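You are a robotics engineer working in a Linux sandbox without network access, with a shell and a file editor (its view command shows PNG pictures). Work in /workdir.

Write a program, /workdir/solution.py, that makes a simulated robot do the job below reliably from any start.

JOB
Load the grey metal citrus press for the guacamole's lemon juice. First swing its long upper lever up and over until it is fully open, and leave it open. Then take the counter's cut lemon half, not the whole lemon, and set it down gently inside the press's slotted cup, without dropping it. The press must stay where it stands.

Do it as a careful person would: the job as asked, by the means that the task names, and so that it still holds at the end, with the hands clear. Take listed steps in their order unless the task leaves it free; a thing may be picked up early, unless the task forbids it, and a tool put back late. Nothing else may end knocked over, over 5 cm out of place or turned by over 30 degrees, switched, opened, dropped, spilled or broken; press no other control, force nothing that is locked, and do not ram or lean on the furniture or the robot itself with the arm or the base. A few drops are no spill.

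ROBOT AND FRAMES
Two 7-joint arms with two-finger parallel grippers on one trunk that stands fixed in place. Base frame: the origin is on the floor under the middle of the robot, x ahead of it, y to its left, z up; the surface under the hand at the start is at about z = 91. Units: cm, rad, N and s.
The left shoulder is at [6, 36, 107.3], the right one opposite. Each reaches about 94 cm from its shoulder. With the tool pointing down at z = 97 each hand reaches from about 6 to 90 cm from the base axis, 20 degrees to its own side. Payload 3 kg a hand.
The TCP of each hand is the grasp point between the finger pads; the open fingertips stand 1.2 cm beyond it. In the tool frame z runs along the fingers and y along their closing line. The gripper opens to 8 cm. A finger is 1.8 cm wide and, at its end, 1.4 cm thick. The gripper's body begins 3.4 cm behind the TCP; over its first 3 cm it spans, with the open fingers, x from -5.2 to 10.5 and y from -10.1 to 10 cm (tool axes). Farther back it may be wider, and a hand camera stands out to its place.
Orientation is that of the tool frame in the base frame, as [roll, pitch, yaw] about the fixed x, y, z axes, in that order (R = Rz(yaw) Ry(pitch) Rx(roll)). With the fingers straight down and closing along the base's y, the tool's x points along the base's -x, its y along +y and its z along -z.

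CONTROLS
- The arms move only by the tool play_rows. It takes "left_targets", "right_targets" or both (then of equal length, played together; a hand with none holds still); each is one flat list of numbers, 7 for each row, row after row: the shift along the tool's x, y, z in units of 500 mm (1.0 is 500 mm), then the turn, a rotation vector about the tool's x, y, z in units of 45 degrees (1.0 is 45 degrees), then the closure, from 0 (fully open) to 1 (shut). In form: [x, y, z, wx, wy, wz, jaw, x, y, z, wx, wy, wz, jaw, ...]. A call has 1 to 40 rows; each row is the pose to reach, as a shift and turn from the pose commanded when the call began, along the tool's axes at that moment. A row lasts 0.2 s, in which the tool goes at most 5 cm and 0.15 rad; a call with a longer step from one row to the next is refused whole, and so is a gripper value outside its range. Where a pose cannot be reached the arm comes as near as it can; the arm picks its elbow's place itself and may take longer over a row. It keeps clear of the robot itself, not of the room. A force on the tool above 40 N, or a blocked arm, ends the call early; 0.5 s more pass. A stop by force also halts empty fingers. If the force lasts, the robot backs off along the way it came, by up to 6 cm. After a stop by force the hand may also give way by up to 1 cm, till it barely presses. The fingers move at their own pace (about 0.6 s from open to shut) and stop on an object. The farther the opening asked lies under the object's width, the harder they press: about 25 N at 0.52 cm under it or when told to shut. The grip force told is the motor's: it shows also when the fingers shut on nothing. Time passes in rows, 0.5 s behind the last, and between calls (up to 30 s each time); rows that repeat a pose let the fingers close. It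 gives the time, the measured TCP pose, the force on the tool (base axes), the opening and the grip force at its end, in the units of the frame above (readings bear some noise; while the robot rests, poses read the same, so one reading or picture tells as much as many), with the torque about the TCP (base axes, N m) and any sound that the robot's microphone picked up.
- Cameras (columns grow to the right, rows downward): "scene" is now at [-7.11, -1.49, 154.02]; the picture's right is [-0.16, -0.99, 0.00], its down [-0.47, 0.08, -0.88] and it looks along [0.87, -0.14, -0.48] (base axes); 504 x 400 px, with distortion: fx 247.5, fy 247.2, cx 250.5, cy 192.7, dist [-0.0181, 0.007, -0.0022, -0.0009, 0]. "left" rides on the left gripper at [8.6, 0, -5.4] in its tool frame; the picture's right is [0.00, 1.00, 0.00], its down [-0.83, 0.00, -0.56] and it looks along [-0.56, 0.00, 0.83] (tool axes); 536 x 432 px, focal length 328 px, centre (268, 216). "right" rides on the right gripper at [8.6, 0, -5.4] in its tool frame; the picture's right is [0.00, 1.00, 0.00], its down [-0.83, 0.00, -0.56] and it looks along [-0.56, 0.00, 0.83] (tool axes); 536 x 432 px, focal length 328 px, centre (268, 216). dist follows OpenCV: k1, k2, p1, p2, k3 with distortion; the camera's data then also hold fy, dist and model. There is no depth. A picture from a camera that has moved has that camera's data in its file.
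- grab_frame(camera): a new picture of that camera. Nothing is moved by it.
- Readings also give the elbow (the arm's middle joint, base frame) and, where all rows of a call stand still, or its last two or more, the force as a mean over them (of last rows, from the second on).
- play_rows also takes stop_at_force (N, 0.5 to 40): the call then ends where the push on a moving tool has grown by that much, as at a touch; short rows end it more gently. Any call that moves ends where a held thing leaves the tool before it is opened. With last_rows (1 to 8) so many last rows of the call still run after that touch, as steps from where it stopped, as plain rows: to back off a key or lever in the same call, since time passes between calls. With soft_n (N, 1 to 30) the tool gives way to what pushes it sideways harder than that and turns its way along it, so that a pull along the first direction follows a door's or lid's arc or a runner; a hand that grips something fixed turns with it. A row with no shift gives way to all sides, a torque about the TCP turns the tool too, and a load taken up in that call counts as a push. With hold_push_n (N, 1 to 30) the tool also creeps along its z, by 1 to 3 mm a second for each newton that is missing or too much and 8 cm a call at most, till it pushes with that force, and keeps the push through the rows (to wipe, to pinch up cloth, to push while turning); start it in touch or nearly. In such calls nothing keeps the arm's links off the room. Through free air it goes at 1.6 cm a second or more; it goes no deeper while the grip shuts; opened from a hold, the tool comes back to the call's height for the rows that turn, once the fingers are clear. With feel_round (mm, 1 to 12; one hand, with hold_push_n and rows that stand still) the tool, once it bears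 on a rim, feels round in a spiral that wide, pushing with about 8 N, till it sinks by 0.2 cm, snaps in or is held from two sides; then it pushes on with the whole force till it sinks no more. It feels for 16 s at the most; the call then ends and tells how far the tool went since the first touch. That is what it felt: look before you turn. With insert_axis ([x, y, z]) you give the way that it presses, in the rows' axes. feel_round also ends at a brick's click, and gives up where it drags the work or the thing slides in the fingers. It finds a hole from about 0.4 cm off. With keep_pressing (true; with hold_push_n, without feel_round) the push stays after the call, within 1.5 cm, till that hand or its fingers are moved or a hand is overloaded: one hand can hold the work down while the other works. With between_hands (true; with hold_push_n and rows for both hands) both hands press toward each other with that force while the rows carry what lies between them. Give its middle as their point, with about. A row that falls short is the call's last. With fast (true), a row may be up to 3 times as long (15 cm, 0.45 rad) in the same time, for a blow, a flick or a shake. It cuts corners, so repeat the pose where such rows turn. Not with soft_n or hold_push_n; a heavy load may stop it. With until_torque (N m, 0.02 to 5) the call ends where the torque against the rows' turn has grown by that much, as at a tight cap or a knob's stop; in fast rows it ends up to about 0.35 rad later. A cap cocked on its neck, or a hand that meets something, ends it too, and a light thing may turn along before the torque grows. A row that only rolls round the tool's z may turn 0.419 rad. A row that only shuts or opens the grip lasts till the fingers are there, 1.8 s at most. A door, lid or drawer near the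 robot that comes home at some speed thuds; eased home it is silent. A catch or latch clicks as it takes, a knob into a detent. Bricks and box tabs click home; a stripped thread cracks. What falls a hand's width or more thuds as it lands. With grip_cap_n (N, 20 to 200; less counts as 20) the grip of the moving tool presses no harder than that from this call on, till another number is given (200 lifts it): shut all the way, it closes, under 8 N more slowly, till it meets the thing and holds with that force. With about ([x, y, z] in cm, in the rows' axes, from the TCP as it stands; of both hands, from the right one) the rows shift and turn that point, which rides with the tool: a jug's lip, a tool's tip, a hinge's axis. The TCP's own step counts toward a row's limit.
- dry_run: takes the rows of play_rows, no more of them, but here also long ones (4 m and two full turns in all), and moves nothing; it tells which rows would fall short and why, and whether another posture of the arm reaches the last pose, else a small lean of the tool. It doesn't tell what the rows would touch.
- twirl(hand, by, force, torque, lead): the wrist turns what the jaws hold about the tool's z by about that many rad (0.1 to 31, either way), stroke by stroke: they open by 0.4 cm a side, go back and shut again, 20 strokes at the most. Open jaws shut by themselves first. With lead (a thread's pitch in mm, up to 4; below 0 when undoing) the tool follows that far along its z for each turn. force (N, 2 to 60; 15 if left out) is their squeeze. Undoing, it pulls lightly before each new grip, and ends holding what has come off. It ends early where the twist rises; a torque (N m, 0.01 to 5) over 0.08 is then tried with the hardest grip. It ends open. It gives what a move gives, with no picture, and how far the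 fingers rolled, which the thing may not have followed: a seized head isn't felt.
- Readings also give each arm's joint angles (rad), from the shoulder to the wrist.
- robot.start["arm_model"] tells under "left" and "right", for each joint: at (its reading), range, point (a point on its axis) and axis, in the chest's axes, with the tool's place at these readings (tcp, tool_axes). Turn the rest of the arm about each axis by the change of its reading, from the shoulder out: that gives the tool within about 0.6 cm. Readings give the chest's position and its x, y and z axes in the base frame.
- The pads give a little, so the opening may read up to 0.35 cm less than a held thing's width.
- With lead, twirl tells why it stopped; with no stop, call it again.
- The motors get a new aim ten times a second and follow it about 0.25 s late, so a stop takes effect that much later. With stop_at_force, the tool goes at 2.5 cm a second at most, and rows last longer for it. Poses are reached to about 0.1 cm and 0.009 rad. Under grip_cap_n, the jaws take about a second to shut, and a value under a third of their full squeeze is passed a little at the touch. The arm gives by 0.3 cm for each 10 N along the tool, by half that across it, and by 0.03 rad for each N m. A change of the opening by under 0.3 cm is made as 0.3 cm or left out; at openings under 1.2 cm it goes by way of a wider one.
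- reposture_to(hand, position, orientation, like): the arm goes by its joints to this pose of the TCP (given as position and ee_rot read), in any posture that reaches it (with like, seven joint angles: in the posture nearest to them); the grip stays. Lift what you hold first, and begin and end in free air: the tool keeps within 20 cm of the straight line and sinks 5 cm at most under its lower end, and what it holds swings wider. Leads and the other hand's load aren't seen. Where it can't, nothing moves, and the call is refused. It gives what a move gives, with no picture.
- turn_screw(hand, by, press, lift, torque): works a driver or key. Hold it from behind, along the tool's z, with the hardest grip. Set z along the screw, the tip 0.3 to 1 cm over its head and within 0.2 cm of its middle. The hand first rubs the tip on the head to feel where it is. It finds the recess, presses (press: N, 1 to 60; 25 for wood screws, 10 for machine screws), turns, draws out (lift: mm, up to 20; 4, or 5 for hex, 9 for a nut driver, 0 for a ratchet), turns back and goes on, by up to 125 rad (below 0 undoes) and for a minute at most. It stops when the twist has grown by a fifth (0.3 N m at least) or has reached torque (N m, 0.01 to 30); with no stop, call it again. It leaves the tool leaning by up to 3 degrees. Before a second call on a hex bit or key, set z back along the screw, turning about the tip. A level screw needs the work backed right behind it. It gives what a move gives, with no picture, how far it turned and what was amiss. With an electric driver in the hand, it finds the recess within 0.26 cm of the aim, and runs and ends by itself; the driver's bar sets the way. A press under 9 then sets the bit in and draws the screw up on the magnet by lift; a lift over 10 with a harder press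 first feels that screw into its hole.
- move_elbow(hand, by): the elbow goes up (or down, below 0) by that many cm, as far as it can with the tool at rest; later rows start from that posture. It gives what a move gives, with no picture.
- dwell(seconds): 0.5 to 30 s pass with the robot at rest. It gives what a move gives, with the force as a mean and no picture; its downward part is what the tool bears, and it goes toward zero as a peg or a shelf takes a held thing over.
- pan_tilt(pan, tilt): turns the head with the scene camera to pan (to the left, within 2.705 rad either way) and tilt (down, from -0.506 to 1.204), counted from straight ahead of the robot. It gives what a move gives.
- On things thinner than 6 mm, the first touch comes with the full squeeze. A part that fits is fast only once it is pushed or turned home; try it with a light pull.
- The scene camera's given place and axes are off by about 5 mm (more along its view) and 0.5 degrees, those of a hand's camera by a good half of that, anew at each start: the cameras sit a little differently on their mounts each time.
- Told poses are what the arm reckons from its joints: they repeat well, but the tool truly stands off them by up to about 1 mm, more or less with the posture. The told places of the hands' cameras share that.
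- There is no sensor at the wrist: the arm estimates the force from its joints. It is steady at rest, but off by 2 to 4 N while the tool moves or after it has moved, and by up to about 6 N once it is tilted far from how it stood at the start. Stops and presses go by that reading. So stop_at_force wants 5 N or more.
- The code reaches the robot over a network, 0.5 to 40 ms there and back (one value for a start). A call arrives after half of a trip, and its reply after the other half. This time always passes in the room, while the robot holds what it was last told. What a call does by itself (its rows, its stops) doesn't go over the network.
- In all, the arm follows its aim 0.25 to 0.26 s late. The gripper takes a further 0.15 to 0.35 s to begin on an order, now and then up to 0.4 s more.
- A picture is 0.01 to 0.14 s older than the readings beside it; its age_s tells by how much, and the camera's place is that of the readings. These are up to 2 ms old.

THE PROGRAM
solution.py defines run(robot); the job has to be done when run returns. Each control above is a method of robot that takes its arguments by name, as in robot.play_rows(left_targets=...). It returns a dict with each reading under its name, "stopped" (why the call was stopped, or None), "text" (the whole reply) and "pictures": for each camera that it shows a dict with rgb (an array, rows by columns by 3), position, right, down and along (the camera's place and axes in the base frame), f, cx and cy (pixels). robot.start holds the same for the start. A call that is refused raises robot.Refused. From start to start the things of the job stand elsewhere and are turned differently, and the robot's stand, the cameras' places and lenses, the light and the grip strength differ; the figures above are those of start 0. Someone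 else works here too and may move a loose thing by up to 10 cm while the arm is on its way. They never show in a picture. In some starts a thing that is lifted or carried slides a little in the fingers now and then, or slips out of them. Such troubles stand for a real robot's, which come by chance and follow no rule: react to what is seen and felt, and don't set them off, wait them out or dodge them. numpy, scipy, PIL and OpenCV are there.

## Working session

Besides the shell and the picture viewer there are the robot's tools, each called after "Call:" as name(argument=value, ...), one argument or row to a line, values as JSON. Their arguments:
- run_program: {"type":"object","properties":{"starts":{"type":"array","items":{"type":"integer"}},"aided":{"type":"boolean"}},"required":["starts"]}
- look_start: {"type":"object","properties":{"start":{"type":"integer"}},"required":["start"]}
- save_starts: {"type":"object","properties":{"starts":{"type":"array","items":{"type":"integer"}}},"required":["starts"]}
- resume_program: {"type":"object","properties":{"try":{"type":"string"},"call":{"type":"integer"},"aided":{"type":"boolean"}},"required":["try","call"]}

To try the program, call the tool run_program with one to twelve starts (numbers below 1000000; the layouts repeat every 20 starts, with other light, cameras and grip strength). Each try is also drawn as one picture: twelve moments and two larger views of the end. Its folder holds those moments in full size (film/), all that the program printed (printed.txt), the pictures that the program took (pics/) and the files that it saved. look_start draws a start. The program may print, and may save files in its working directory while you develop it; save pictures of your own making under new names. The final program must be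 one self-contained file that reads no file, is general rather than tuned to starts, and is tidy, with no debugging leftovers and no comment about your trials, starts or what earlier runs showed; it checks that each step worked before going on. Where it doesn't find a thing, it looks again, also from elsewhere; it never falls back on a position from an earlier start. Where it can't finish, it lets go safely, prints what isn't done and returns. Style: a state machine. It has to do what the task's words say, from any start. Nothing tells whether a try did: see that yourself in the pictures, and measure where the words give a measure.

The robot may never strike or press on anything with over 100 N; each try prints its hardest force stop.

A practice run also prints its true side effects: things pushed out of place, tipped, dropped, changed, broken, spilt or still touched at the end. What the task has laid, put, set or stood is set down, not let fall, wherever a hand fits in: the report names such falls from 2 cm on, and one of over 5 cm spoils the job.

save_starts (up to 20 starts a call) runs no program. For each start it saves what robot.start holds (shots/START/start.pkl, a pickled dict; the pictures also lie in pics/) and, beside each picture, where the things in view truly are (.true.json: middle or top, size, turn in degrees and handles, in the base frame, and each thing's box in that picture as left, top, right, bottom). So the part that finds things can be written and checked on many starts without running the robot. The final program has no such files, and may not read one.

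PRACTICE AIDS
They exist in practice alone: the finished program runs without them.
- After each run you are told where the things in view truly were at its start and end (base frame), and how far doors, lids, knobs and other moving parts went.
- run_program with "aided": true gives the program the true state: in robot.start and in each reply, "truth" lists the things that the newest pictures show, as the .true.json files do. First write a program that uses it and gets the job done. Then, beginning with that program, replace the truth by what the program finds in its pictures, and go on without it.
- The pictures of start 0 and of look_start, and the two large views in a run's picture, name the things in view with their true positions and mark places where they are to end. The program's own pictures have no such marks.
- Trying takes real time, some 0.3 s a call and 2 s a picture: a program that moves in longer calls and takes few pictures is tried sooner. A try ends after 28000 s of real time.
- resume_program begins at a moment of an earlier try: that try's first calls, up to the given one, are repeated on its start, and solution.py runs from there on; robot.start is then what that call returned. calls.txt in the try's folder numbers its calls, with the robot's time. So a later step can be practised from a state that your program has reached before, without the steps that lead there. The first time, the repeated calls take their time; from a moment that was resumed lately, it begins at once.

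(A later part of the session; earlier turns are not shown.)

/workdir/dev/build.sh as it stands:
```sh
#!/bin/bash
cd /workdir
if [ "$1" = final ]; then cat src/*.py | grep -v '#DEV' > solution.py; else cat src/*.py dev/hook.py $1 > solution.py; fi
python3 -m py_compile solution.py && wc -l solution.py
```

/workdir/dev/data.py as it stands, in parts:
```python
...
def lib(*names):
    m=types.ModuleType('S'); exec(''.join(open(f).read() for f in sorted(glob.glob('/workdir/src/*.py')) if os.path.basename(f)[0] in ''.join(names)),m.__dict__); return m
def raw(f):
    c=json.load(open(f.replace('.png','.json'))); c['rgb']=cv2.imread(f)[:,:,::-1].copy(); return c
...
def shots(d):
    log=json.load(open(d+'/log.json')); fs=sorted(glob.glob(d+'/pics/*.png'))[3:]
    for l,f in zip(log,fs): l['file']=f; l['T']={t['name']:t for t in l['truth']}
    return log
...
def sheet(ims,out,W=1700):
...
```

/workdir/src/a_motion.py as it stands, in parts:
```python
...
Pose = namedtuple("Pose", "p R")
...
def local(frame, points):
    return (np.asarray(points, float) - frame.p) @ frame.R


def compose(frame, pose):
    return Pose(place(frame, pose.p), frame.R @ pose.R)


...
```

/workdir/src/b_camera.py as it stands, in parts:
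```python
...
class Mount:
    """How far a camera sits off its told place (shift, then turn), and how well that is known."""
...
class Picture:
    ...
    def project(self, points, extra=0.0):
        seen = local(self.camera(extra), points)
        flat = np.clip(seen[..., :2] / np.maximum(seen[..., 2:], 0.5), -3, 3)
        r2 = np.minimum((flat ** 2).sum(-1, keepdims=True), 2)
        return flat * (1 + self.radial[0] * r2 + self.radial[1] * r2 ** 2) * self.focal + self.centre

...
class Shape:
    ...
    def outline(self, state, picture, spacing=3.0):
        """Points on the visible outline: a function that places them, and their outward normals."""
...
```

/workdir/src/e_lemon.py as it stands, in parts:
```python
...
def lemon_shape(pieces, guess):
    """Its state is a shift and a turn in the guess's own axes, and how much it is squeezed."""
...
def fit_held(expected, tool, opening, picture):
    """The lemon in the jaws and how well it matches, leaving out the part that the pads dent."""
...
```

```bash
cd /workdir; cat src/f_job.py; cat dev/inject.py
```

```text
# ---------------------------------------------------------------- the job

LOOKOUTS = [(66, 2), (64, 28), (64, -24), (44, 2)]
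SPARE_VIEWS = [(0, 65, 120), (30, 55, 150), (0, 45, 90), (30, 45, -90)]
OVER_CLUTTER = COUNTER + 11.5
PRESS_MARGIN = 0.6
AMPLE_ROOM = 2.0
LEVER_OPEN = LEVER_TRAVEL - 0.06
GOOD_HEADING = math.radians(20)
MOST_VISITS = 10
MOST_REGRIPS = 3


class Job:
    """Each state is a method that does one step, checks it, and returns the next state."""

    def __init__(self, robot):
        self.robot = robot
        self.arm, self.other_arm = Arm(robot, "left"), Arm(robot, "right")
        self.mounts = {"left": Mount(), "right": Mount()}
        self.press = None
        self.lemon = None
        self.views = []
        self.grip = None
        self.failed_grips = []
        self.in_hand = None
        self.visits = Counter()
        self.lever_open = self.released = self.yellow_in_cup = self.loaded = False

    def run(self):
        state = self.make_room
        try:
            while state:
                DEV and DEV('STATE', state.__name__)  #DEV
                self.visits[state.__name__] += 1
                if self.visits[state.__name__] > MOST_VISITS:
                    raise GiveUp("the step '%s' keeps failing" % state.__name__.replace("_", " "))
                state = state()
        except (GiveUp, self.robot.Refused) as trouble:
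            steps = (("opening the lever", self.lever_open), ("setting the lemon half in the cup", self.loaded))
            undone = " and ".join(step for step, done in steps if not done) or "moving the hand clear"
            print("Not done: %s (%s)." % (undone, trouble))
            self.let_go_safely()

    def let_go_safely(self):
        """Lay down what is held, where there is room or else right below, and raise the hand."""
        try:
            if self.in_hand is not None and self.holding() and not self.lay_on_counter():
                self.touch_down(self.on_counter(self.arm.aim))
            self.rise()
        except self.robot.Refused as refusal:
            print("The hand could not be moved clear (%s)." % refusal)

    # ---- moving

    def held_points(self):
        """The outside of the held lemon in the tool frame; with empty jaws, just the grasp point."""
        return np.zeros((1, 3)) if self.in_hand is None else place(self.in_hand, RIND[0])

    def lowest(self, pose):
        return place(pose, np.vstack([HAND, self.held_points()]))[:, 2].min()

    def room_to_press(self, poses):
        if self.press is None:
            return AMPLE_ROOM
        low, high = self.held_points().min(0), self.held_points().max(0)
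        boxes = np.vstack([HAND_BOXES, [[(high + low) / 2, (high - low) / 2]]])
        return min(AMPLE_ROOM, clearance(boxes, poses, *press_balls(self.press)))

    def route(self, goal):
        """Poses that lead to the goal over the things on the counter and round the press, or None."""
        ends = (self.arm.aim, goal)
        if self.room_to_press([goal]) < PRESS_MARGIN:
            return None
        floor, margin = min(OVER_CLUTTER, *map(self.lowest, ends)) - 0.3, self.room_to_press(ends) - 0.3
        for height in COUNTER + np.array([0, 18, 24, 30, 36]):
            raised = [shifted(end, UP * (height - end.p[2])) for end in ends if end.p[2] < height]
            poses, room = self.arm.plan(raised + [goal])
            away = [pose for pose in poses if min(np.linalg.norm((pose.p - end.p)[:2]) for end in ends) > 3]
            if (room >= 0 and min(map(self.lowest, poses)) > floor and self.room_to_press(poses) > margin
                    and all(self.lowest(pose) > OVER_CLUTTER for pose in away)):
                return poses
        return None

    def travel(self, goal, gap=None):
        poses = self.route(goal)
        DEV and poses is None and DEV('no route', goal.p)  #DEV
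        return poses is not None and self.arm.play(poses, gap)

    def rise(self):
        if self.arm.aim.p[2] < COUNTER + 16:
            self.arm.slide(shifted(self.arm.aim, UP * (COUNTER + 16.1 - self.arm.aim.p[2])), step=2)

    def at_press(self, pose):
        return compose(press_frame(self.press), pose)

    # ---- looking

    def look(self, camera="left"):
        reply = self.robot.grab_frame(camera=camera)
        DEV and DEV('PIC', camera, reply, self)  #DEV
        arm = self.arm if camera == "left" else self.other_arm
        return Picture(reply["pictures"][camera], self.mounts[camera], arm.opening)

    def look_at(self, target, distance, view, spare_views=SPARE_VIEWS):
        """A picture from the view (bearing from the shoulder's side, elevation, roll) or from a spare one."""
        toward = self.arm.shoulder - target
        bearing = math.degrees(math.atan2(toward[1], toward[0]))
        for aside, elevation, roll in [view, *spare_views]:
            if self.travel(viewpoint(target, bearing + aside, elevation, distance, roll), FULL_OPENING):
                return self.look()
        return None

    def look_at_press(self, *views):
        pictures = [self.look_at(place(press_frame(self.press), [6.5, 0, 6]), 27.5, view) for view in views]
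        return [picture for picture in pictures if picture]

    def lookouts(self, last_seen):
        """Wide pictures of the counter, from one place after another."""
        for x, y in ([] if last_seen is None else [last_seen[:2]]) + LOOKOUTS:
            picture = self.look_at(np.array([x, y, COUNTER]), 46, (0, 72, 120))
            if picture:
                yield picture

    def press_stayed(self, picture):
        """Whether a picture from close by shows the press where it was measured."""
        state, match = fit(PRESS, self.press, [0.4, 0.4, 0.01, 0.02, 0.005], [picture], "dark", (14, 6, 4, 3))
        moved = np.linalg.norm(PRESS.centres(state) - PRESS.centres(self.press), axis=1).max()
        DEV and DEV('stayed', state - self.press, match, moved)  #DEV
        return match > 0.45 and moved < 0.8

    # ---- states: the press

    def make_room(self):
        """Put the other hand aside, where its camera overlooks the counter."""
        poses, _ = self.other_arm.plan([viewpoint(np.array([66, 0, COUNTER]), -120, 42, 78, 0)])
        self.other_arm.play(poses, FULL_OPENING)
        return self.find_press

    def find_press(self):
        for picture in self.lookouts(self.press):
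            for lever in sorted((0.0, LEVER_TRAVEL), reverse=self.lever_open):
                state = search_press([picture], lever)
                if state is not None:
                    self.press = state
                    if self.measure_press():
                        return self.inspect_press if self.lever_open else self.open_lever
        raise GiveUp("the press was not found")

    def measure_press(self):
        """Fit the press and the camera's mount to close pictures taken with the hand rolled three ways."""
        pictures = self.look_at_press((5, 60, -90), (0, 78, 150), (-10, 62, 90))
        if len(pictures) < 2:
            return False
        results = []
        for depth in (0.0, -0.7, 0.7):
            mount = Mount(depth)
            for picture in pictures:
                picture.mount = mount
            results.append((*fit(PRESS, self.press, [1.5, 1.5, 0.12, 0.1, 0.03], pictures, "dark",
                                 (30, 14, 8, 5, 4, 3, 3), calibrate=True), mount))
        state, match, mount = best_match(results)
        DEV and DEV('press', state, [round(r[1], 2) for r in results], mount.error)  #DEV
        if match < 0.65:
            return False
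        self.press, self.mounts["left"], self.lever_open = state, mount, bool(state[4] > LEVER_OPEN)
        return True

    def open_lever(self):
        """Slip the open jaws round the handle and carry it along its arc to the stop."""
        first = min(math.degrees(self.press[4]), 135.0) if self.press[4] > 0.05 else 0.0
        if not self.travel(self.at_press(fork_pose(first, back=8, drop=0.6)), FORK_GAP):
            return self.find_press
        if not self.press_stayed(self.look()):
            return self.find_press
        if self.arm.slide(self.at_press(fork_pose(first, drop=0.6)), stop_at_force=10):
            self.arm.slide(self.at_press(fork_pose(first - 2)), step=0.3)
            self.arm.play([self.at_press(fork_pose(angle)) for angle in [*np.arange(first, 139, 3), 139, 140, 140]])
            self.press[4] = LEVER_TRAVEL
        backward = -self.arm.aim.R[:, 2]
        self.arm.slide(shifted(self.arm.aim, 5 * backward), step=0.7)
        self.arm.slide(shifted(self.arm.aim, 7 * backward), step=3)
        return self.inspect_press

    def refit_press(self, pictures):
        """Measure the press anew, with the lever wherever it is."""
        for lever in [self.press[4], *np.linspace(0, LEVER_TRAVEL, 12)]:
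            state, match = fit(PRESS, [*self.press[:4], lever], [1, 1, 0.05, 0.1, 0.1], pictures, "dark",
                               (24, 12, 8, 5, 4, 3, 3))
            DEV and DEV('refit', state, match)  #DEV
            if match > 0.72:
                self.press, self.lever_open = state, bool(state[4] > LEVER_OPEN)
                return True
        return False

    def inspect_press(self):
        """See from above whether the lever is fully open and the lemon lies in the cup."""
        pictures = self.look_at_press((0, 76, 150), (-10, 62, 90))
        if not pictures or not self.refit_press(pictures):
            return self.find_press
        if not self.lever_open:
            return self.open_lever
        within, around = np.min([yellow_at_cup(self.press, picture) for picture in pictures], axis=0)
        DEV and DEV('cup', within, around)  #DEV
        self.yellow_in_cup = within > 5 and around < 4
        self.loaded, self.released = self.yellow_in_cup and self.released, False
        return self.withdraw if self.loaded else self.find_lemon

    # ---- states: taking the lemon half

    def find_lemon(self):
        for wide in self.lookouts(None if self.lemon is None else self.lemon.p):
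            rated = [(fit_cut_face(sighting, wide), sighting) for sighting in lemon_sightings(wide)
                     if self.worth_a_look(sighting, wide)]
            DEV and DEV('sightings', [(np.round(l.p[:2], 1), round(m, 2), round(p, 2)) for (l, m, p), _ in rated])  #DEV
            for _, sighting in sorted(rated, key=lambda entry: -entry[0][1] - 2 * entry[0][2])[:3]:
                if self.measure_lemon(sighting, wide):
                    return self.choose_grip
        if self.yellow_in_cup:
            raise GiveUp("the lemon half seems to lie in the cup, but the hand did not set it down there")
        raise GiveUp("the lemon half was not found on the counter")

    def worth_a_look(self, sighting, picture):
        """Whether a sighting is within the arm's reach and is not the inside of the cup."""
        frame = press_frame(self.press)
        at_rim = picture.on_plane(picture.project(sighting.p), frame.p[2] + RIM_HEIGHT)
        return np.linalg.norm((sighting.p - self.arm.shoulder)[:2]) < 88 and within_mouth([local(frame, at_rim)])[0] < 0

    def measure_lemon(self, sighting, wide):
        """Look at a sighting from above and from the side; keep it if it is the half."""
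        above = self.look_at(sighting.p, 28, (0, 78, 130))
        near = [seen for seen in lemon_sightings(above) if np.linalg.norm(seen.p - sighting.p) < 13] if above else []
        if not near:
            return False
        sighting = min(near, key=lambda seen: np.linalg.norm(seen.p - sighting.p))
        side = self.look_at(sighting.p, 28, (0, 50, 110), [(-30, 50, 110), (30, 50, 140), (0, 58, 60)])
        pictures = [above, side] if side else [above]
        lemon = identify_half(sighting, pictures)
        if lemon is not None:
            self.lemon = lemon
            self.views = [(picture, bare_surface(picture)) for picture in (*pictures, wide, self.look("right"))]
        return lemon is not None

    def clutter(self, points):
        """How many of the low points are not seen against a bare surface in any picture."""
        points = points[(points[:, 2] < OVER_CLUTTER - 1) & (np.linalg.norm(points - self.lemon.p, axis=1) > 4.2)]
        if not len(points):
            return 0
        return int(np.sum(sum(sample(bare, picture.project(points)) for picture, bare in self.views) == 0))

    def grip_risk(self, grip):
        """How much speaks against a grip: things in the hand's way, the arm's limits, earlier failures."""
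        pose = grip_pose(self.lemon, grip)
        way_down = [shifted(pose, height * UP) for height in range(12, -1, -3)]
        to_press = self.room_to_press(way_down)
        to_limits = self.arm.plan(way_down[::2])[1] if to_press > PRESS_MARGIN else -1
        if to_limits < 0:
            return math.inf
        failures = sum(np.linalg.norm(pose.p - failed.p) < 2 and np.linalg.norm(rotvec(pose.R.T @ failed.R)) < 0.3
                       for failed in self.failed_grips)
        DEV and DEV('grip', tuple(grip[:2]), np.degrees(math.atan2(-pose.R[0, 1], pose.R[1, 1]) + math.pi), to_limits, to_press, self.clutter(place(pose, HAND)), failures)  #DEV
        tight = 10 * (AMPLE_ROOM - to_press) + 10 * max(0, 0.4 - to_limits)
        return self.clutter(place(pose, HAND)) + tight + 25 * failures

    def choose_grip(self):
        """Take a grip that serves for the cup or, where the lemon is hemmed in, one to move it out first."""
        risks = {grip: self.grip_risk(grip) for grip in CUP_GRIPS}
        if min(risks.values()) > 15:
            for grip in MOVING_GRIPS:
                askew = abs(math.sin(math.radians(grip.heading)))
                risks[grip] = self.grip_risk(grip) + 12 + 4 * askew + 5 * grip.behind
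        self.grip = min(risks, key=risks.get)
        DEV and DEV('chosen', tuple(self.grip), risks[self.grip])  #DEV
        if risks[self.grip] < 70:
            return self.take_lemon
        if self.visits["choose_grip"] > self.visits["take_lemon"] + 1:
            raise GiveUp("the hand cannot get at the lemon half")
        return self.find_lemon

    def take_lemon(self):
        """Come down over the lemon, look once more just above it, and close the jaws."""
        pose = grip_pose(self.lemon, self.grip)
        if (self.travel(shifted(pose, 12 * UP), self.grip.gap)
                and self.arm.slide(shifted(pose, 4 * UP), step=2, stop_at_force=10)):
            lemon, match = fit_lemon(PULP if face_up(self.lemon) else RIND, self.lemon,
                                     [0.5, 0.5, 0.15, 0.03, 0.03, 0.1, 0.01], [self.look()], (24, 10, 5, 4, 3))
            DEV and DEV('last look', lemon.p - self.lemon.p, match)  #DEV
            if match < 0.45 or np.linalg.norm(lemon.p - self.lemon.p) > 1.0:
                self.rise()
                return self.find_lemon
            pose = grip_pose(lemon, self.grip)
            if self.arm.slide(shifted(pose, 2.5 * UP), pose, step=0.6, stop_at_force=10):
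                self.arm.set_jaws(0.0, grip_cap_n=GRIP_FORCE)
                self.in_hand = compose(inverse(pose), lemon)
                return self.lift_lemon
        self.failed_grips.append(pose)
        self.rise()
        return self.find_lemon

    def holding(self):
        return 0.8 < self.arm.opening < 7.6

    def held_for_cup(self, picture):
        """Measure how the lemon sits in the jaws, and tell whether it may go into the cup like that."""
        expected = compose(self.arm.pose, self.in_hand)
        lemon, match = fit_held(expected, self.arm.pose, self.arm.opening, picture)
        DEV and DEV('in hand', local(expected, lemon.p), np.degrees(rotvec(expected.R.T @ lemon.R)), match, self.arm.opening)  #DEV
        if match > 0.3:
            self.in_hand = compose(inverse(self.arm.pose), lemon)
        picture.ignore(lemon_shape(RIND, lemon).mask(np.zeros(7), picture))
        return (match > 0.3 and will_fit_cup(self.in_hand)) or self.visits["set_aside"] >= MOST_REGRIPS

    def lift_lemon(self):
        if not (self.holding() and self.arm.slide(shifted(self.arm.aim, 3 * UP), step=0.8) and self.holding()):
            return self.regain_control
        return self.carry_lemon if self.grip in CUP_GRIPS and self.held_for_cup(self.look()) else self.set_aside

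    def regain_control(self):
        """After a move with the lemon went wrong: feel whether it is still there, and start over."""
        self.arm.set_jaws(0.0, grip_cap_n=GRIP_FORCE)
        if self.holding():
            self.rise()
            return self.set_aside
        self.in_hand = None
        self.rise()
        return self.inspect_press

    def on_counter(self, pose):
        return shifted(pose, UP * (COUNTER + 0.1 - self.lowest(pose)))

    def touch_down(self, pose):
        """Lower the hand to the pose or until it bears, and open it."""
        if self.arm.slide(shifted(pose, 1.5 * UP), stop_at_force=8):
            self.arm.slide(pose, step=0.3, stop_at_force=8)
        self.arm.set_jaws(FULL_OPENING)
        self.in_hand = None

    def lay_on_counter(self):
        """Lay the lemon on a bare spot, turned so that a cup grip is easy there."""
        disc = np.array([radius * level(angle) + UP for radius in range(2, 14, 2) for angle in np.arange(0, 6.2, 0.4)])
        spots = [np.array([x, y, COUNTER]) for x in range(44, 68, 4) for y in range(-12, 25, 4)]
        spots.sort(key=lambda spot: self.clutter(spot + disc) + 0.2 * np.linalg.norm(spot - self.lemon.p))
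        for spot in spots[:6]:
            for heading in (GOOD_HEADING, GOOD_HEADING + math.pi):
                pose = self.on_counter(grip_pose(Pose(spot, turn(heading * UP)), self.grip))
                poses = self.route(shifted(pose, 5 * UP))
                DEV and DEV('spot', spot, self.clutter(spot + disc), heading, poses is not None)  #DEV
                if poses and self.arm.plan([shifted(pose, 12 * UP), pose])[1] > 0.1:
                    if not self.arm.play(poses) or not self.holding():
                        return False
                    self.touch_down(pose)
                    self.lemon = Pose(spot, self.lemon.R)
                    return True
        return False

    def set_aside(self):
        if not self.lay_on_counter():
            return self.regain_control
        self.rise()
        return self.inspect_press

    # ---- states: loading the cup

    def carry_lemon(self):
        if not self.travel(self.at_press(cup_pose(BEFORE_CUP))) or not self.holding():
            return self.regain_control
        picture = self.look()
        return self.lower_lemon if self.held_for_cup(picture) and self.press_stayed(picture) else self.set_aside

    def lower_lemon(self):
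        """Bring the lemon over the mouth, look at it once more, and lower it until the hand can go no deeper."""
        way = [self.at_press(cup_pose(offset)) for offset in CUP_WAY]
        if not (self.arm.slide(way[0], step=2) and self.arm.slide(*way[1:3], step=0.8) and self.holding()):
            return self.regain_control
        if self.held_for_cup(self.look()):
            hangs_low = max(0.0, TIP_HEIGHT - 0.8 - hanging_points(self.in_hand)[:, 2].min())
            self.arm.slide(*[shifted(pose, hangs_low * UP) for pose in way[3:]], step=0.4, stop_at_force=8)
            if self.arm.pose.p[2] < way[-1].p[2] + hangs_low + 1.2:
                return self.release_lemon
        self.leave_cup()
        return self.regain_control

    def leave_cup(self):
        way = [self.at_press(cup_pose(offset)) for offset in CUP_WAY[::-1]]
        self.arm.slide(*[pose for pose in way[:-1] if pose.p[2] > self.arm.aim.p[2] + 0.5], way[-1], step=0.8)

    def release_lemon(self):
        self.released = self.holding()
        self.arm.set_jaws(RELEASE_GAP)
        self.in_hand = None
        self.leave_cup()
        return self.inspect_press

    def withdraw(self):
        self.travel(viewpoint(np.array([*LOOKOUTS[0], COUNTER]), 150, 72, 46, 120))
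        return None


def run(robot):
    Job(robot).run()

import random as _r
_carry, _take, _lift, _play, _open = Job.carry_lemon, Job.take_lemon, Job.lift_lemon, Arm.play, Job.open_lever
_done = set()
def _rng(job): return _r.Random(int(1000 * sum(job.robot.start['left_position'])))
def carry_lemon(self):
    if 'slip' in SCEN and 'slip' not in _done:
        _done.add('slip'); poses = self.route(self.at_press(cup_pose(BEFORE_CUP))); k = int(len(poses) * _rng(self).uniform(*SLIP))
        self.arm.play(poses[:k]); DEV('INJECT slip', k, len(poses), self.arm.pose.p); self.arm.set_jaws(7.0); self.arm.set_jaws(0.0)
        return self.regain_control
    if 'press' in SCEN and 'press' not in _done:
        _done.add('press'); g = _rng(self); by = g.uniform(1, 8) * level(g.uniform(0, 7)); self.press[:3] += by; DEV('INJECT press', by)
    return _carry(self)
def take_lemon(self):
    if 'move' in SCEN and 'move' not in _done:
        _done.add('move'); g = _rng(self); by = g.uniform(0.5, 8) * level(g.uniform(0, 7)); self.lemon = shifted(self.lemon, by); DEV('INJECT move', by)
    return _take(self)
Job.carry_lemon, Job.take_lemon = carry_lemon, take_lemon
```

```bash
cd /workdir; dev/build.sh; cat dev/hook.py; cat dev/rd.sh; ls runs | tail -20
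```

```text
1184 solution.py


import json as _json, time as _time
_log = []; _t0 = _time.process_time(); _n = [0]
def _f(v):
    if isinstance(v, np.ndarray): return '[' + ' '.join('%.2f' % x for x in v.ravel()) + ']'
    if isinstance(v, (float, np.floating)): return '%.2f' % v
    if isinstance(v, (list, tuple)): return '(' + ' '.join(_f(x) for x in v) + ')'
    return str(v)
def DEV(tag, *a):
    if tag == 'START': return
    if tag == 'PIC':
        cam, r, job = a; T = {t['name']: t for t in r.get('truth', [])}; _n[0] += 1
        _log.append(dict(cam=cam, tag=str(_n[0]), truth=[x for x in T.values() if any(k in x['name'] for k in ('press', 'lemon', 'strain'))], p=list(job.arm.pose.p), R=job.arm.pose.R.tolist(), gap=job.arm.opening, mount=list(job.mounts['left'].error), press=None if job.press is None else list(job.press),
                         in_hand=job.in_hand and [list(job.in_hand.p), job.in_hand.R.tolist()]))
        _json.dump(_log, open('log.json', 'w'))
        a = [_n[0], cam, job.arm.pose.p, 'F', job.arm.force]
        if 'citrus press lever' in T: t = T['citrus press lever']; a += ['T', t['pivot'], math.atan2(t['axis'][1], t['axis'][0]) - math.pi / 2, t['now']]
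        if 'lemon half' in T:
            c = np.array(T['lemon half']['centre']); a += ['L', c]
            if job.in_hand is not None: a += ['true-in-hand', local(compose(job.arm.pose, job.in_hand), c) + [0, 0, .9]]
            if job.press is not None and np.linalg.norm(c[:2] - job.press[:2]) < 8: a += ['in press', local(press_frame(job.press), c)]
    open('dev.txt', 'a').write('%5.1f %s %s\n' % (_time.process_time() - _t0, tag, ' '.join(_f(v) for v in a)))
#!/bin/bash
# log from the first line matching $2 on, without the noise
sed -n "/$2/,\$p" $1/dev.txt | sed -E 's/ F \[[^]]*\] T \([^)]*\)//; s/PIC [0-9]+ (left|right) \[[^]]*\]( [0-9.]+ -?[0-9.]+)?//' | cut -c7-${3:-130} | grep -vE '^ *$|^refit|^grip |^STATE (lift|take|choose|release|withdraw)' | uniq | tr '\n' ';'; echo
013_start29
013_start533300
014_start104
014_start125
014_start146
014_start167
014_start188
014_start210
014_start232
014_start40
014_start61
014_start82
015_start138
015_start3
016_start0
016_start13
016_start138
016_start6
016_start7
016_start9
```

Call:
run_program(
  starts=[138,9,12,15,3],
  aided=true,
)

```text
start 138: the program ran to its end; ended at 157 s after 83 calls; force stops 0; side effects: none; picture: runs/017_start138/film.png
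truly, at the start (base frame, cm): citrus press lever middle [82.4, -1.6, 99.4], turned to 143.0 degrees (shut 143.0, open 0.0); lemon half middle [67.2, -5.3, 92.6]; potato masher middle [58.0, 32.0, 94.0], turned 95.0 degrees; peeled avocado half middle [71.9, -23.5, 95.0]; tomato piece middle [74.0, -29.0, 96.0]; peeled avocado half middle [67.4, -26.4, 92.9]; tomato piece middle [74.5, -26.2, 95.5]; green chilli piece middle [73.3, -28.6, 95.4]; tomato piece middle [73.7, -27.6, 95.4]; peeled avocado half middle [70.8, -19.7, 92.9]; tomato piece middle [73.3, -30.1, 95.4]; tomato piece middle [75.4, -27.7, 95.8]; tomato piece middle [75.6, -29.8, 96.3]; green chilli piece middle [74.6, -30.7, 96.0]; fork middle [66.5, 31.0, 92.1], turned 88.0 degrees; tomato piece middle [76.6, -28.4, 96.2]
truly, at the end (base frame, cm): citrus press lever middle [78.2, -9.5, 104.0], turned to -0.0 degrees (shut 143.0, open 0.0); lemon half middle [80.0, -4.1, 96.2]; citrus press cup top [81.4, -3.7, 93.6], turned -118.0 degrees; potato masher middle [58.0, 32.0, 94.0], turned 95.0 degrees; slotted strainer middle [82.3, -2.3, 96.2], turned -118.0 degrees; citrus press middle [84.3, 1.8, 96.0], turned -118.0 degrees; peeled avocado half middle [70.8, -19.7, 92.9]
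truly, parts that move: citrus press lever turns from 143 (shut) to 0 (open) degrees: 143 at the start, -0 to 143 on the way, -0 at the end; pepper mill head turns from 0 (shut) to 360 (open) degrees: 0 at the start, 0 to 0 on the way, 0 at the end

start 9: the program ran to its end; ended at 117 s after 55 calls; force stops 0; side effects: none; picture: runs/017_start9/film.png
truly, at the start (base frame, cm): citrus press lever middle [82.4, -6.5, 99.4], turned to 143.0 degrees (shut 143.0, open 0.0); lemon half middle [63.2, -7.8, 92.6]; peeled avocado half middle [71.9, -28.5, 95.0]
truly, at the end (base frame, cm): citrus press lever middle [78.2, -14.5, 104.0], turned to -0.0 degrees (shut 143.0, open 0.0); lemon half middle [80.1, -9.2, 96.5]; citrus press cup top [81.4, -8.7, 93.6], turned -119.0 degrees; potato masher middle [58.0, 27.0, 94.0], turned 95.0 degrees; pepper mill head middle [30.0, -55.0, 105.3], turned to 0.0 degrees (shut 0.0, open 360.0); fork middle [66.5, 26.0, 92.1], turned 88.0 degrees; slotted strainer middle [82.4, -7.3, 96.2], turned -119.0 degrees; citrus press middle [84.4, -3.2, 96.0], turned -119.0 degrees
truly, parts that move: citrus press lever turns from 143 (shut) to 0 (open) degrees: 143 at the start, -0 to 143 on the way, -0 at the end; pepper mill head turns from 0 (shut) to 360 (open) degrees: 0 at the start, 0 to 0 on the way, 0 at the end

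start 12: the program ran to its end; ended at 117 s after 55 calls; force stops 0; side effects: none; picture: runs/017_start12/film.png
truly, at the start (base frame, cm): citrus press lever middle [82.4, -1.5, 99.4], turned to 143.0 degrees (shut 143.0, open 0.0); lemon half middle [76.9, 18.6, 92.6]; citrus press cup top [81.3, -3.7, 93.6], turned -117.0 degrees; potato masher middle [58.0, 32.0, 94.0], turned 95.0 degrees; fork middle [66.5, 31.0, 92.1], turned 88.0 degrees
truly, at the end (base frame, cm): citrus press lever middle [78.2, -9.5, 104.0], turned to -0.0 degrees (shut 143.0, open 0.0); lemon half middle [81.3, -4.7, 96.0]; citrus press cup top [81.4, -3.7, 93.6], turned -118.0 degrees; pepper mill head middle [30.0, -50.0, 105.3], turned to 0.0 degrees (shut 0.0, open 360.0); potato masher middle [58.0, 32.0, 94.0], turned 95.0 degrees; slotted strainer middle [82.3, -2.3, 96.2], turned -118.0 degrees; citrus press middle [84.3, 1.8, 96.0], turned -118.0 degrees; peeled avocado half middle [70.8, -19.7, 92.9]
truly, parts that move: citrus press lever turns from 143 (shut) to 0 (open) degrees: 143 at the start, -0 to 143 on the way, -0 at the end; pepper mill head turns from 0 (shut) to 360 (open) degrees: 0 at the start, 0 to 0 on the way, 0 at the end

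start 15: the program ran to its end; ended at 247 s after 139 calls; force stops 0; side effects: none; picture: runs/017_start15/film.png
truly, at the start (base frame, cm): citrus press lever middle [82.4, -1.5, 99.4], turned to 143.0 degrees (shut 143.0, open 0.0); lemon half middle [69.9, -7.7, 92.6]
truly, at the end (base frame, cm): citrus press lever middle [78.2, -9.5, 104.0], turned to -0.0 degrees (shut 143.0, open 0.0); lemon half middle [80.2, -4.2, 96.4]; citrus press cup top [81.4, -3.7, 93.6], turned -118.0 degrees; pepper mill head middle [30.0, -50.0, 105.3], turned to 0.0 degrees (shut 0.0, open 360.0); potato masher middle [58.0, 32.0, 94.0], turned 95.0 degrees; slotted strainer middle [82.3, -2.3, 96.2], turned -118.0 degrees; citrus press middle [84.3, 1.8, 96.0], turned -118.0 degrees; peeled avocado half middle [70.8, -19.7, 92.9]
truly, parts that move: citrus press lever turns from 143 (shut) to 0 (open) degrees: 143 at the start, -0 to 143 on the way, -0 at the end; pepper mill head turns from 0 (shut) to 360 (open) degrees: 0 at the start, 0 to 0 on the way, 0 at the end

start 3: the program ran to its end; ended at 109 s after 53 calls; force stops 0; side effects: none; picture: runs/017_start3/film.png
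truly, at the start (base frame, cm): citrus press lever middle [82.4, 3.4, 99.4], turned to 143.0 degrees (shut 143.0, open 0.0); lemon half middle [46.8, 25.6, 92.6]
truly, at the end (base frame, cm): citrus press lever middle [78.3, -4.6, 104.0], turned to -0.0 degrees (shut 143.0, open 0.0); lemon half middle [80.3, 0.7, 96.6]; citrus press cup top [81.3, 1.3, 93.6], turned -117.0 degrees; pepper mill head middle [30.0, -45.0, 105.3], turned to 0.0 degrees (shut 0.0, open 360.0); slotted strainer middle [82.2, 2.7, 96.2], turned -117.0 degrees; peeled avocado half middle [70.8, -14.7, 92.9]; potato masher middle [58.0, 37.0, 94.0], turned 95.0 degrees; citrus press middle [84.1, 6.9, 96.0], turned -117.0 degrees; peeled avocado half middle [71.9, -18.5, 95.0]; peeled avocado half middle [67.4, -21.4, 92.9]
truly, parts that move: citrus press lever turns from 143 (shut) to 0 (open) degrees: 143 at the start, -0 to 143 on the way, -0 at the end; pepper mill head turns from 0 (shut) to 360 (open) degrees: 0 at the start, 0 to 0 on the way, 0 at the end
```

```bash
cd /workdir; cut -c1-200 runs/017_start15/dev.txt | grep -v '^ *[0-9.]* refit' | sed -E 's/ F \[[^]]*\] T \([^)]*\)//' | sed -n '/STATE find_lemon/,$p' | grep -v ' grip (' | cut -c1-170; cat runs/017_start15/printed.txt
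```

```text
  3.6 STATE find_lemon
  3.6 PIC 8 left [52.64 5.56 125.17] 1.08 -0.00 L [69.90 -7.70 92.60]
  3.7 sightings (([69.90 -7.60] 0.82 0.23))
  3.7 PIC 9 left [62.52 -6.43 111.19] 1.08 -0.00 L [69.90 -7.70 92.60]
  3.7 PIC 10 left [56.68 -3.47 106.96] 1.08 -0.00 L [69.90 -7.70 92.60]
  3.8 face down [69.90 -7.97 92.43] -47.86 0.70
  4.0 face up [70.01 -7.82 93.50] -60.56 0.97 0.35 [0.01 0.00 -0.11] 0.64
  4.0 PIC 11 right [56.68 -3.47 106.96] 1.08 -0.00 L [69.90 -7.70 92.60]
  4.1 STATE choose_grip
  4.2 chosen (0 46 1.70 7.00) 13.85
  4.2 STATE take_lemon
  4.3 PIC 12 left [69.02 -6.04 97.40] 1.08 -0.00 L [69.90 -7.70 92.60]
  4.3 last look [-0.07 0.22 0.02] 0.98
  4.3 STATE lift_lemon
  4.3 PIC 13 left [68.90 -5.84 96.42] 1.08 -0.00 L [69.80 -7.70 95.40] true-in-hand [0.12 -0.13 -0.11]
  4.5 in hand [0.01 0.04 0.23] [0.11 -4.01 0.57] 0.76 3.69
  4.5 fit cup 3.94 -0.23
  4.5 STATE carry_lemon
  4.7 no route [81.02 10.47 110.60]
  4.7 STATE regain_control
  4.7 STATE set_aside
  4.8 spot [64.00 -4.00 91.00] 0 0.35 True
  4.9 STATE inspect_press
  4.9 PIC 14 left [75.18 0.89 113.91] 1.08 -0.00 L [63.60 -4.00 92.60]
  5.0 PIC 15 left [73.77 1.13 113.06] 1.08 -0.00 L [63.60 -4.00 92.60]
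  5.1 cup 0.00 0.00
  5.1 STATE find_lemon
  5.2 PIC 16 left [51.00 0.68 125.22] 1.08 -0.00 L [63.60 -4.00 92.60]
  5.2 sightings (([63.70 -4.10] 0.90 0.29))
  5.2 PIC 17 left [56.23 -2.78 111.26] 1.08 -0.00 L [63.60 -4.00 92.60]
  5.3 PIC 18 left [50.26 0.32 106.85] 1.08 -0.00 L [63.60 -4.00 92.60]
  5.4 face down [63.70 -4.10 92.25] 5.07 0.65
  5.6 face up [63.70 -4.20 93.50] 13.19 0.97 0.44 [-0.05 -0.05 -0.15] 0.62
  5.7 PIC 19 right [50.26 0.32 106.85] 1.08 -0.00 L [63.60 -4.00 92.60]
  5.7 STATE choose_grip
  5.8 chosen (0 46 1.70 7.00) 1.00
  5.8 STATE take_lemon
  5.8 PIC 20 left [61.73 -4.59 97.41] 1.08 -0.00 L [63.60 -4.00 92.60]
  5.9 last look [-0.08 0.13 -0.00] 0.98
  5.9 STATE lift_lemon
  5.9 PIC 21 left [61.70 -4.40 96.42] 1.08 -0.00 L [63.70 -3.90 95.40] true-in-hand [0.12 0.01 -0.11]
  6.0 in hand [0.14 0.00 -0.39] [-0.45 -15.41 -0.37] 0.67 3.72
  6.0 fit cup 3.93 0.01
  6.0 STATE carry_lemon
  6.1 PIC 22 left [80.92 10.49 110.52] 1.08 -0.00 L [81.20 9.30 108.50] true-in-hand [-0.14 -0.00 0.26]
  6.2 in hand [-0.05 0.00 0.48] [-0.06 -7.27 -1.54] 0.68 3.65
  6.2 fit cup 4.19 -0.42
  6.3 stayed [-0.11 0.17 0.00 0.00 0.00] 0.64 0.24
  6.3 STATE lower_lemon
  6.3 PIC 23 left [82.23 -1.81 105.09] 1.08 -0.00 L [82.50 -3.00 103.10] true-in-hand [-0.27 0.00 -0.19] in press [4.05 -0.55 11.95]
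  6.4 in hand [0.17 -0.05 0.33] [-0.88 -2.61 -0.16] 0.66 3.65
  6.4 fit cup 4.20 -0.82
  6.4 STATE regain_control
  6.4 STATE set_aside
  6.5 spot [60.00 -4.00 91.00] 0 0.35 True
  6.6 STATE inspect_press
  6.6 PIC 24 left [75.20 0.99 113.96] 1.08 -0.00 L [59.90 -4.00 92.60]
  6.7 PIC 25 left [73.84 1.08 113.12] 1.08 -0.00 L [59.90 -4.00 92.60]
  6.9 cup 0.00 0.00
  6.9 STATE find_lemon
  6.9 PIC 26 left [47.20 1.09 125.17] 1.08 -0.00 L [59.90 -4.00 92.60]
  7.0 sightings (([60.00 -4.00] 0.90 0.30))
  7.0 PIC 27 left [52.49 -2.44 111.10] 1.08 -0.00 L [59.90 -4.00 92.60]
  7.1 PIC 28 left [46.73 0.87 106.94] 1.08 -0.00 L [59.90 -4.00 92.60]
  7.2 face down [59.92 -3.95 92.34] 11.14 0.71
  7.4 face up [60.01 -3.99 93.49] 21.07 0.97 0.45 [-0.10 -0.01 0.01] 0.65
  7.4 PIC 29 right [46.73 0.87 106.94] 1.08 -0.00 L [59.90 -4.00 92.60]
  7.5 STATE choose_grip
  7.5 chosen (0 46 1.70 7.00) 0.00
  7.5 STATE take_lemon
  7.6 PIC 30 left [58.10 -4.63 97.42] 1.08 -0.00 L [59.90 -4.00 92.60]
  7.6 last look [-0.08 0.03 -0.05] 0.98
  7.6 STATE lift_lemon
  7.6 PIC 31 left [58.01 -4.59 96.36] 1.08 -0.00 L [59.90 -3.80 95.40] true-in-hand [0.10 0.06 -0.06]
  7.7 in hand [0.18 0.07 -0.28] [0.16 -16.11 -0.37] 0.71 3.72
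  7.7 fit cup 3.88 0.02
  7.7 STATE carry_lemon
  7.8 PIC 32 left [80.85 10.38 110.59] 1.08 -0.00 L [81.10 9.30 108.50] true-in-hand [-0.14 -0.04 0.25]
  7.9 in hand [-0.04 -0.06 1.08] [-0.55 -0.08 -1.44] 0.67 3.67
  7.9 fit cup 4.17 -0.82
  7.9 STATE set_aside
  8.0 spot [60.00 0.00 91.00] 0 0.35 True
  8.0 SHORT 0.56 0.01 stopped in row 5 (left hand): the force on the tool changed by as much as was asked; the commanded pose now lies on the row's line, as far along as 
  8.1 STATE inspect_press
  8.1 PIC 33 left [75.42 0.95 113.76] 1.08 -0.00 L [60.00 0.10 92.60]
  8.2 PIC 34 left [74.01 1.11 113.01] 1.08 -0.00 L [60.00 0.10 92.60]
  8.3 cup 0.00 0.00
  8.3 STATE find_lemon
  8.4 PIC 35 left [47.35 4.49 125.25] 1.08 -0.00 L [60.00 0.10 92.60]
  8.4 sightings (([60.10 -0.10] 0.93 0.30))
  8.5 PIC 36 left [52.83 1.25 111.18] 1.08 -0.00 L [60.00 0.10 92.60]
  8.5 PIC 37 left [46.79 4.35 106.94] 1.08 -0.00 L [60.00 0.10 92.60]
  8.6 face down [59.95 0.11 92.53] 11.22 0.67
  8.8 face up [60.07 0.04 93.49] 19.52 0.98 0.47 [-0.15 0.01 0.18] 0.62
  8.8 PIC 38 right [46.79 4.35 106.94] 1.08 -0.00 L [60.00 0.10 92.60]
  8.9 STATE choose_grip
  8.9 chosen (0 46 1.70 7.00) 0.00
  8.9 STATE take_lemon
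  9.0 PIC 39 left [58.25 -0.58 97.44] 1.08 -0.00 L [60.00 0.10 92.60]
  9.0 last look [-0.05 0.03 0.02] 0.98
  9.0 STATE lift_lemon
  9.1 PIC 40 left [58.25 -0.41 96.41] 1.08 -0.00 L [60.00 0.20 95.40] true-in-hand [-0.08 0.01 -0.09]
  9.2 in hand [-0.26 0.02 0.97] [-1.58 -4.87 -0.55] 0.70 3.78
  9.2 fit cup 4.17 -0.87
  9.2 STATE carry_lemon
  9.3 PIC 41 left [81.16 10.59 110.42] 1.08 -0.00 L [81.40 9.50 108.40] true-in-hand [0.26 0.07 -1.05]
  9.4 in hand [-0.06 -0.13 0.74] [0.74 -2.50 -0.21] 0.66 3.70
  9.4 fit cup 4.27 -1.51
  9.5 stayed [0.07 0.36 -0.00 0.01 -0.00] 0.66 0.45
  9.5 STATE lower_lemon
  9.5 PIC 42 left [82.40 -1.82 104.94] 1.08 -0.00 L [82.60 -2.90 102.90] true-in-hand [0.21 0.20 -1.79] in press [4.24 -0.63 11.74]
  9.6 in hand [-0.08 0.08 0.41] [1.75 1.96 -0.30] 0.68 3.70
  9.6 fit cup 4.36 -1.67
  9.7 STATE release_lemon
  9.7 STATE inspect_press
  9.7 PIC 43 left [75.37 1.05 113.81] 1.08 -0.00 L [80.20 -4.20 96.40] in press [1.95 0.86 5.24]
  9.8 PIC 44 left [74.01 1.13 113.07] 1.08 -0.00 L [80.20 -4.20 96.40] in press [1.95 0.86 5.24]
  9.9 cup 15.12 0.00
  9.9 STATE withdraw
```

```bash
cd /workdir; grep ' grip (' runs/017_start15/dev.txt | head -70 | cut -c7-100; dev/rd.sh runs/017_start138 'STATE find_lemon'
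```

```text
grip (0 46) 299.44 0.08 0.94 0 0
grip (0 46) 13.19 0.83 2.00 1 0
grip (0 46) 21.07 0.74 2.00 0 0
grip (180 46) 201.07 0.63 1.81 2 0
grip (0 46) 19.52 0.66 2.00 0 0
grip (180 46) 199.52 0.55 2.00 0 0
STATE find_lemon; L [67.20 -5.30 92.60];sightings (([62.90 33.70] 0.08 -0.00)); L [67.20 -5.30 92.60];sightings (); L [67.20 -5.30 92.60];sightings (([67.20 -5.40] 0.95 0.39)); L [67.20 -5.30 92.60];face down [66.99 -5.25 92.54] 72.29 0.64;face up [67.19 -5.31 93.48] 73.04 0.84 0.28 [-0.07 0.10 0.13] 0.63; L [67.20 -5.30 92.60];chosen (120 90 0 8.00) 15.46; L [67.20 -5.30 92.60];last look [0.02 -0.04 -0.07] 0.95;STATE set_aside;spot [60.00 0.00 91.00] 0 0.35 True;STATE inspect_press; L [60.00 0.00 92.60];cup 0.00 0.00;STATE find_lemon; L [60.00 0.00 92.60];sightings (([59.90 -0.10] 0.73 0.24) ([87.60 12.80] 0.13 -0.00)); L [60.00 0.00 92.60];face down [59.92 0.09 92.40] 10.08 0.62;face up [59.98 -0.02 93.48] 22.61 0.92 0.35 [-0.05 0.02 -0.00] 0.56; L [60.00 0.00 92.60];chosen (0 46 1.70 7.00) 1.00; L [60.00 0.00 92.60];last look [0.03 0.06 -0.09] 0.97; L [60.00 0.10 95.40] true-in-hand [0.06 0.02 -0.04];in hand [0.00 0.04 0.08] [-1.27 -4.92 -0.19] 0.80 3.86;fit cup 3.96 -0.17;STATE carry_lemon; L [81.20 9.40 108.50] true-in-hand [-0.05 -0.05 -0.18];in hand [-0.03 -0.07 0.11] [-0.17 -5.26 -1.09] 0.84 3.83;fit cup 4.02 -0.37;stayed [0.01 -0.01 0.00 0.00 0.00] 0.65 0.05;STATE lower_lemon; L [82.50 -2.80 103.00] true-in-hand [-0.13 0.02 -0.21] in press [4.19 -0.53 12.07];in hand [-0.07 -0.00 0.17] [0.45 -4.04 -0.30] 0.78 3.83;fit cup 4.14 -0.52;STATE inspect_press; L [80.00 -4.10 96.20] in press [1.85 1.05 5.27];cup 29.38 0.69;
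```

```bash
cd /workdir; ls runs/017_start15 runs/017_start15/pics | head -70; cat dev/data.py; cat dev/mont.py; ls dev
```

```text
runs/017_start15:
calls.txt
dev.txt
film
film.png
log.json
pics
printed.txt
solution.py

runs/017_start15/pics:
000_left.json
000_left.png
000_right.json
000_right.png
000_scene.json
000_scene.png
005_left.json
005_left.png
009_left.json
009_left.png
013_left.json
013_left.png
016_left.json
016_left.png
018_left.json
018_left.png
031_left.json
031_left.png
033_left.json
033_left.png
035_left.json
035_left.png
038_left.json
038_left.png
040_left.json
040_left.png
041_right.json
041_right.png
047_left.json
047_left.png
052_left.json
052_left.png
065_left.json
065_left.png
068_left.json
068_left.png
070_left.json
070_left.png
072_left.json
072_left.png
075_left.json
075_left.png
076_right.json
076_right.png
080_left.json
080_left.png
085_left.json
085_left.png
088_left.json
088_left.png
092_left.json
092_left.png
104_left.json
104_left.png
106_left.json
106_left.png
109_left.json
109_left.png
111_left.json
import os; os.environ['OMP_NUM_THREADS']='1'
import sys,json,glob,math,pickle,numpy as np,cv2
sys.path.insert(0,'/workdir/dev')
import types
def lib(*names):
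    m=types.ModuleType('S'); exec(''.join(open(f).read() for f in sorted(glob.glob('/workdir/src/*.py')) if os.path.basename(f)[0] in ''.join(names)),m.__dict__); return m
def raw(f):
    c=json.load(open(f.replace('.png','.json'))); c['rgb']=cv2.imread(f)[:,:,::-1].copy(); return c
def tpose(t): return [t['pivot'][0],t['pivot'][1],91.,math.atan2(t['axis'][1],t['axis'][0])-math.pi/2,math.radians(143-t['now'])]
def shots(d):
    log=json.load(open(d+'/log.json')); fs=sorted(glob.glob(d+'/pics/*.png'))[3:]
    for l,f in zip(log,fs): l['file']=f; l['T']={t['name']:t for t in l['truth']}
    return log
def draw(S,shape,x,p,z=2,channel='dark',crop=True,reach=4):
    pts,n=shape.outline(np.array(x,float),p,2.0); px=p.project(pts(np.array(x,float)))
    im=cv2.resize((255*(p.rgb/255)**.75).astype(np.uint8),None,fx=z,fy=z,interpolation=cv2.INTER_CUBIC)[:,:,::-1].copy()
    for q in px: cv2.circle(im,tuple(int(v) for v in np.round((q+.5)*z-.5)),1,(0,255,0) if channel=='dark' else (255,0,0),-1)
    if crop and len(px):
        a=np.maximum((px.min(0)-12)*z,0).astype(int); b=((px.max(0)+12)*z).astype(int); im=im[a[1]:b[1],a[0]:b[0]]
    return im
def sheet(ims,out,W=1700):
    rows=[[]];w=0
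    for im in ims:
        if w+im.shape[1]>W and rows[-1]: rows.append([]);w=0
        rows[-1].append(im);w+=im.shape[1]
    M=np.zeros((sum(max(i.shape[0] for i in r) for r in rows),max(sum(i.shape[1] for i in r) for r in rows),3),np.uint8);y=0
    for r in rows:
        x=0
        for i in r: M[y:y+i.shape[0],x:x+i.shape[1]]=i;x+=i.shape[1]
        y+=max(i.shape[0] for i in r)
    cv2.imwrite(out,M)
import sys,glob,os
from PIL import Image,ImageDraw
def mont(files,out,cols=3,scale=1.0,crop=None):
    ims=[]
    for f in files:
        im=Image.open(f).convert('RGB')
        if crop: im=im.crop(crop)
        im=im.resize((int(im.width*scale),int(im.height*scale)),Image.LANCZOS)
        ImageDraw.Draw(im).text((3,3),'/'.join(f.split('/')[-3::2]),fill=(255,0,255)); ims.append(im)
    w=max(i.width for i in ims);h=max(i.height for i in ims)
    M=Image.new('RGB',(w*cols,h*((len(ims)+cols-1)//cols)))
    for i,im in enumerate(ims): M.paste(im,(i%cols*w,i//cols*h))
    M.save(out)
if __name__=='__main__':
    mont(sys.argv[4:],sys.argv[1],int(sys.argv[2]),float(sys.argv[3]))
base.py
build.sh
bundle.pkl
bundle.py
data.py
e1.py
e2.py
e3.py
e4.py
geo.py
hook.py
inject.py
kin.py
last.sh
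mkpress.py
model0.py
model1.py
mont.py
opt.py
opt2.py
opt3.py
opt4.py
rd.sh
rect.py
solution_v1.py
src_v1
survey.py
t1.py
t10.py
t11.py
t12.py
t13.py
t2.py
t20.py
t21.py
t22.py
t23.py
t24.py
t25.py
t26.py
t27.py
t28.py
t29.py
t3.py
t30.py
t31.py
t32.py
t4.py
t5.py
t6.py
t7.py
t8.py
t9.py
```

```bash
cd /workdir; cat > dev/t40.py <<'E'
from data import *
S=lib('abcde')
L=shots(sys.argv[1]); ims=[]
for k in map(int,sys.argv[2:]):
    l=L[k-1]; mt=S.Mount(); mt.error=np.array(l['mount'])
    p=S.Picture(raw(l['file']),mt,l['gap']); tool=S.Pose(np.array(l['p']),np.array(l['R']))
    ih=S.Pose(np.array(l['in_hand'][0]),np.array(l['in_hand'][1])); ex=S.compose(tool,ih)
    lem,m=S.fit_held(ex,tool,l['gap'],p)
    print(k,np.round(ih.p,2),np.round(S.local(ex,lem.p),2),m,l['T'].get('lemon half'))
    pcs=S.RIND+S.PULP if ex.R[:,2]@(p.told.p-ex.p)>0 else S.RIND
    im=cv2.resize(p.rgb.astype(np.uint8),None,fx=2,fy=2)[:,:,::-1].copy()
    for pose,col in ((ex,(255,0,0)),(lem,(0,0,255))):
        sh=S.lemon_shape(pcs,pose); pts,n=sh.outline(np.zeros(7),p,4.0)
        for q in p.project(pts(np.zeros(7))): cv2.circle(im,tuple(int(v) for v in np.round((q+.5)*2-.5)),1,col,-1)
    ims.append(im[200:864,260:820])
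sheet(ims,'/tmp/a.png')
E
cd dev; python3 t40.py ../runs/017_start15 31 32 40 41 42 23
```

```text
31 [1.4  0.   1.35] [ 0.18  0.07 -0.28] 0.7100076389312744 {'name': 'lemon half', 'centre': [59.9, -3.8, 95.4], 'corners': [[63.1, -3.7, 95.9], [61.5, -1.4, 95.9], [56.8, -3.9, 95.8], [58.4, -6.2, 95.9]], 'top_z': 96.5}
32 [ 1.34 -0.07  1.68] [-0.04 -0.06  1.08] 0.6667719197273254 {'name': 'lemon half', 'centre': [81.1, 9.3, 108.5], 'corners': [[82.8, 8.4, 107.9], [83.5, 10.2, 108.1], [78.9, 10.4, 108.1], [79.5, 8.4, 108.3]], 'top_z': 111.8}
40 [1.4  0.   1.35] [-0.26  0.02  0.97] 0.7017242622375488 {'name': 'lemon half', 'centre': [60.0, 0.2, 95.4], 'corners': [[63.2, 0.2, 95.8], [61.7, 2.6, 95.8], [56.9, 0.3, 95.8], [58.4, -2.1, 95.9]], 'top_z': 96.4}
41 [ 1.88 -0.02  0.47] [-0.06 -0.13  0.74] 0.6573201131820678 {'name': 'lemon half', 'centre': [81.4, 9.5, 108.4], 'corners': [[83.1, 8.6, 107.8], [83.8, 10.4, 108.0], [79.2, 10.6, 108.1], [79.8, 8.5, 108.2]], 'top_z': 111.7}
42 [ 2.3   0.09 -0.15] [-0.08  0.08  0.41] 0.6820611071586609 {'name': 'lemon half', 'centre': [82.6, -2.9, 102.9], 'corners': [[84.3, -3.8, 102.3], [85.0, -2.0, 102.5], [80.4, -1.8, 102.6], [81.0, -3.8, 102.7]], 'top_z': 106.2}
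23 [ 1.41 -0.01  1.29] [ 0.17 -0.05  0.33] 0.6555021405220032 {'name': 'lemon half', 'centre': [82.5, -3.0, 103.1], 'corners': [[85.0, -2.2, 102.6], [80.3, -1.8, 102.7], [80.8, -3.8, 102.8], [84.2, -4.0, 102.5]], 'top_z': 106.3}
```

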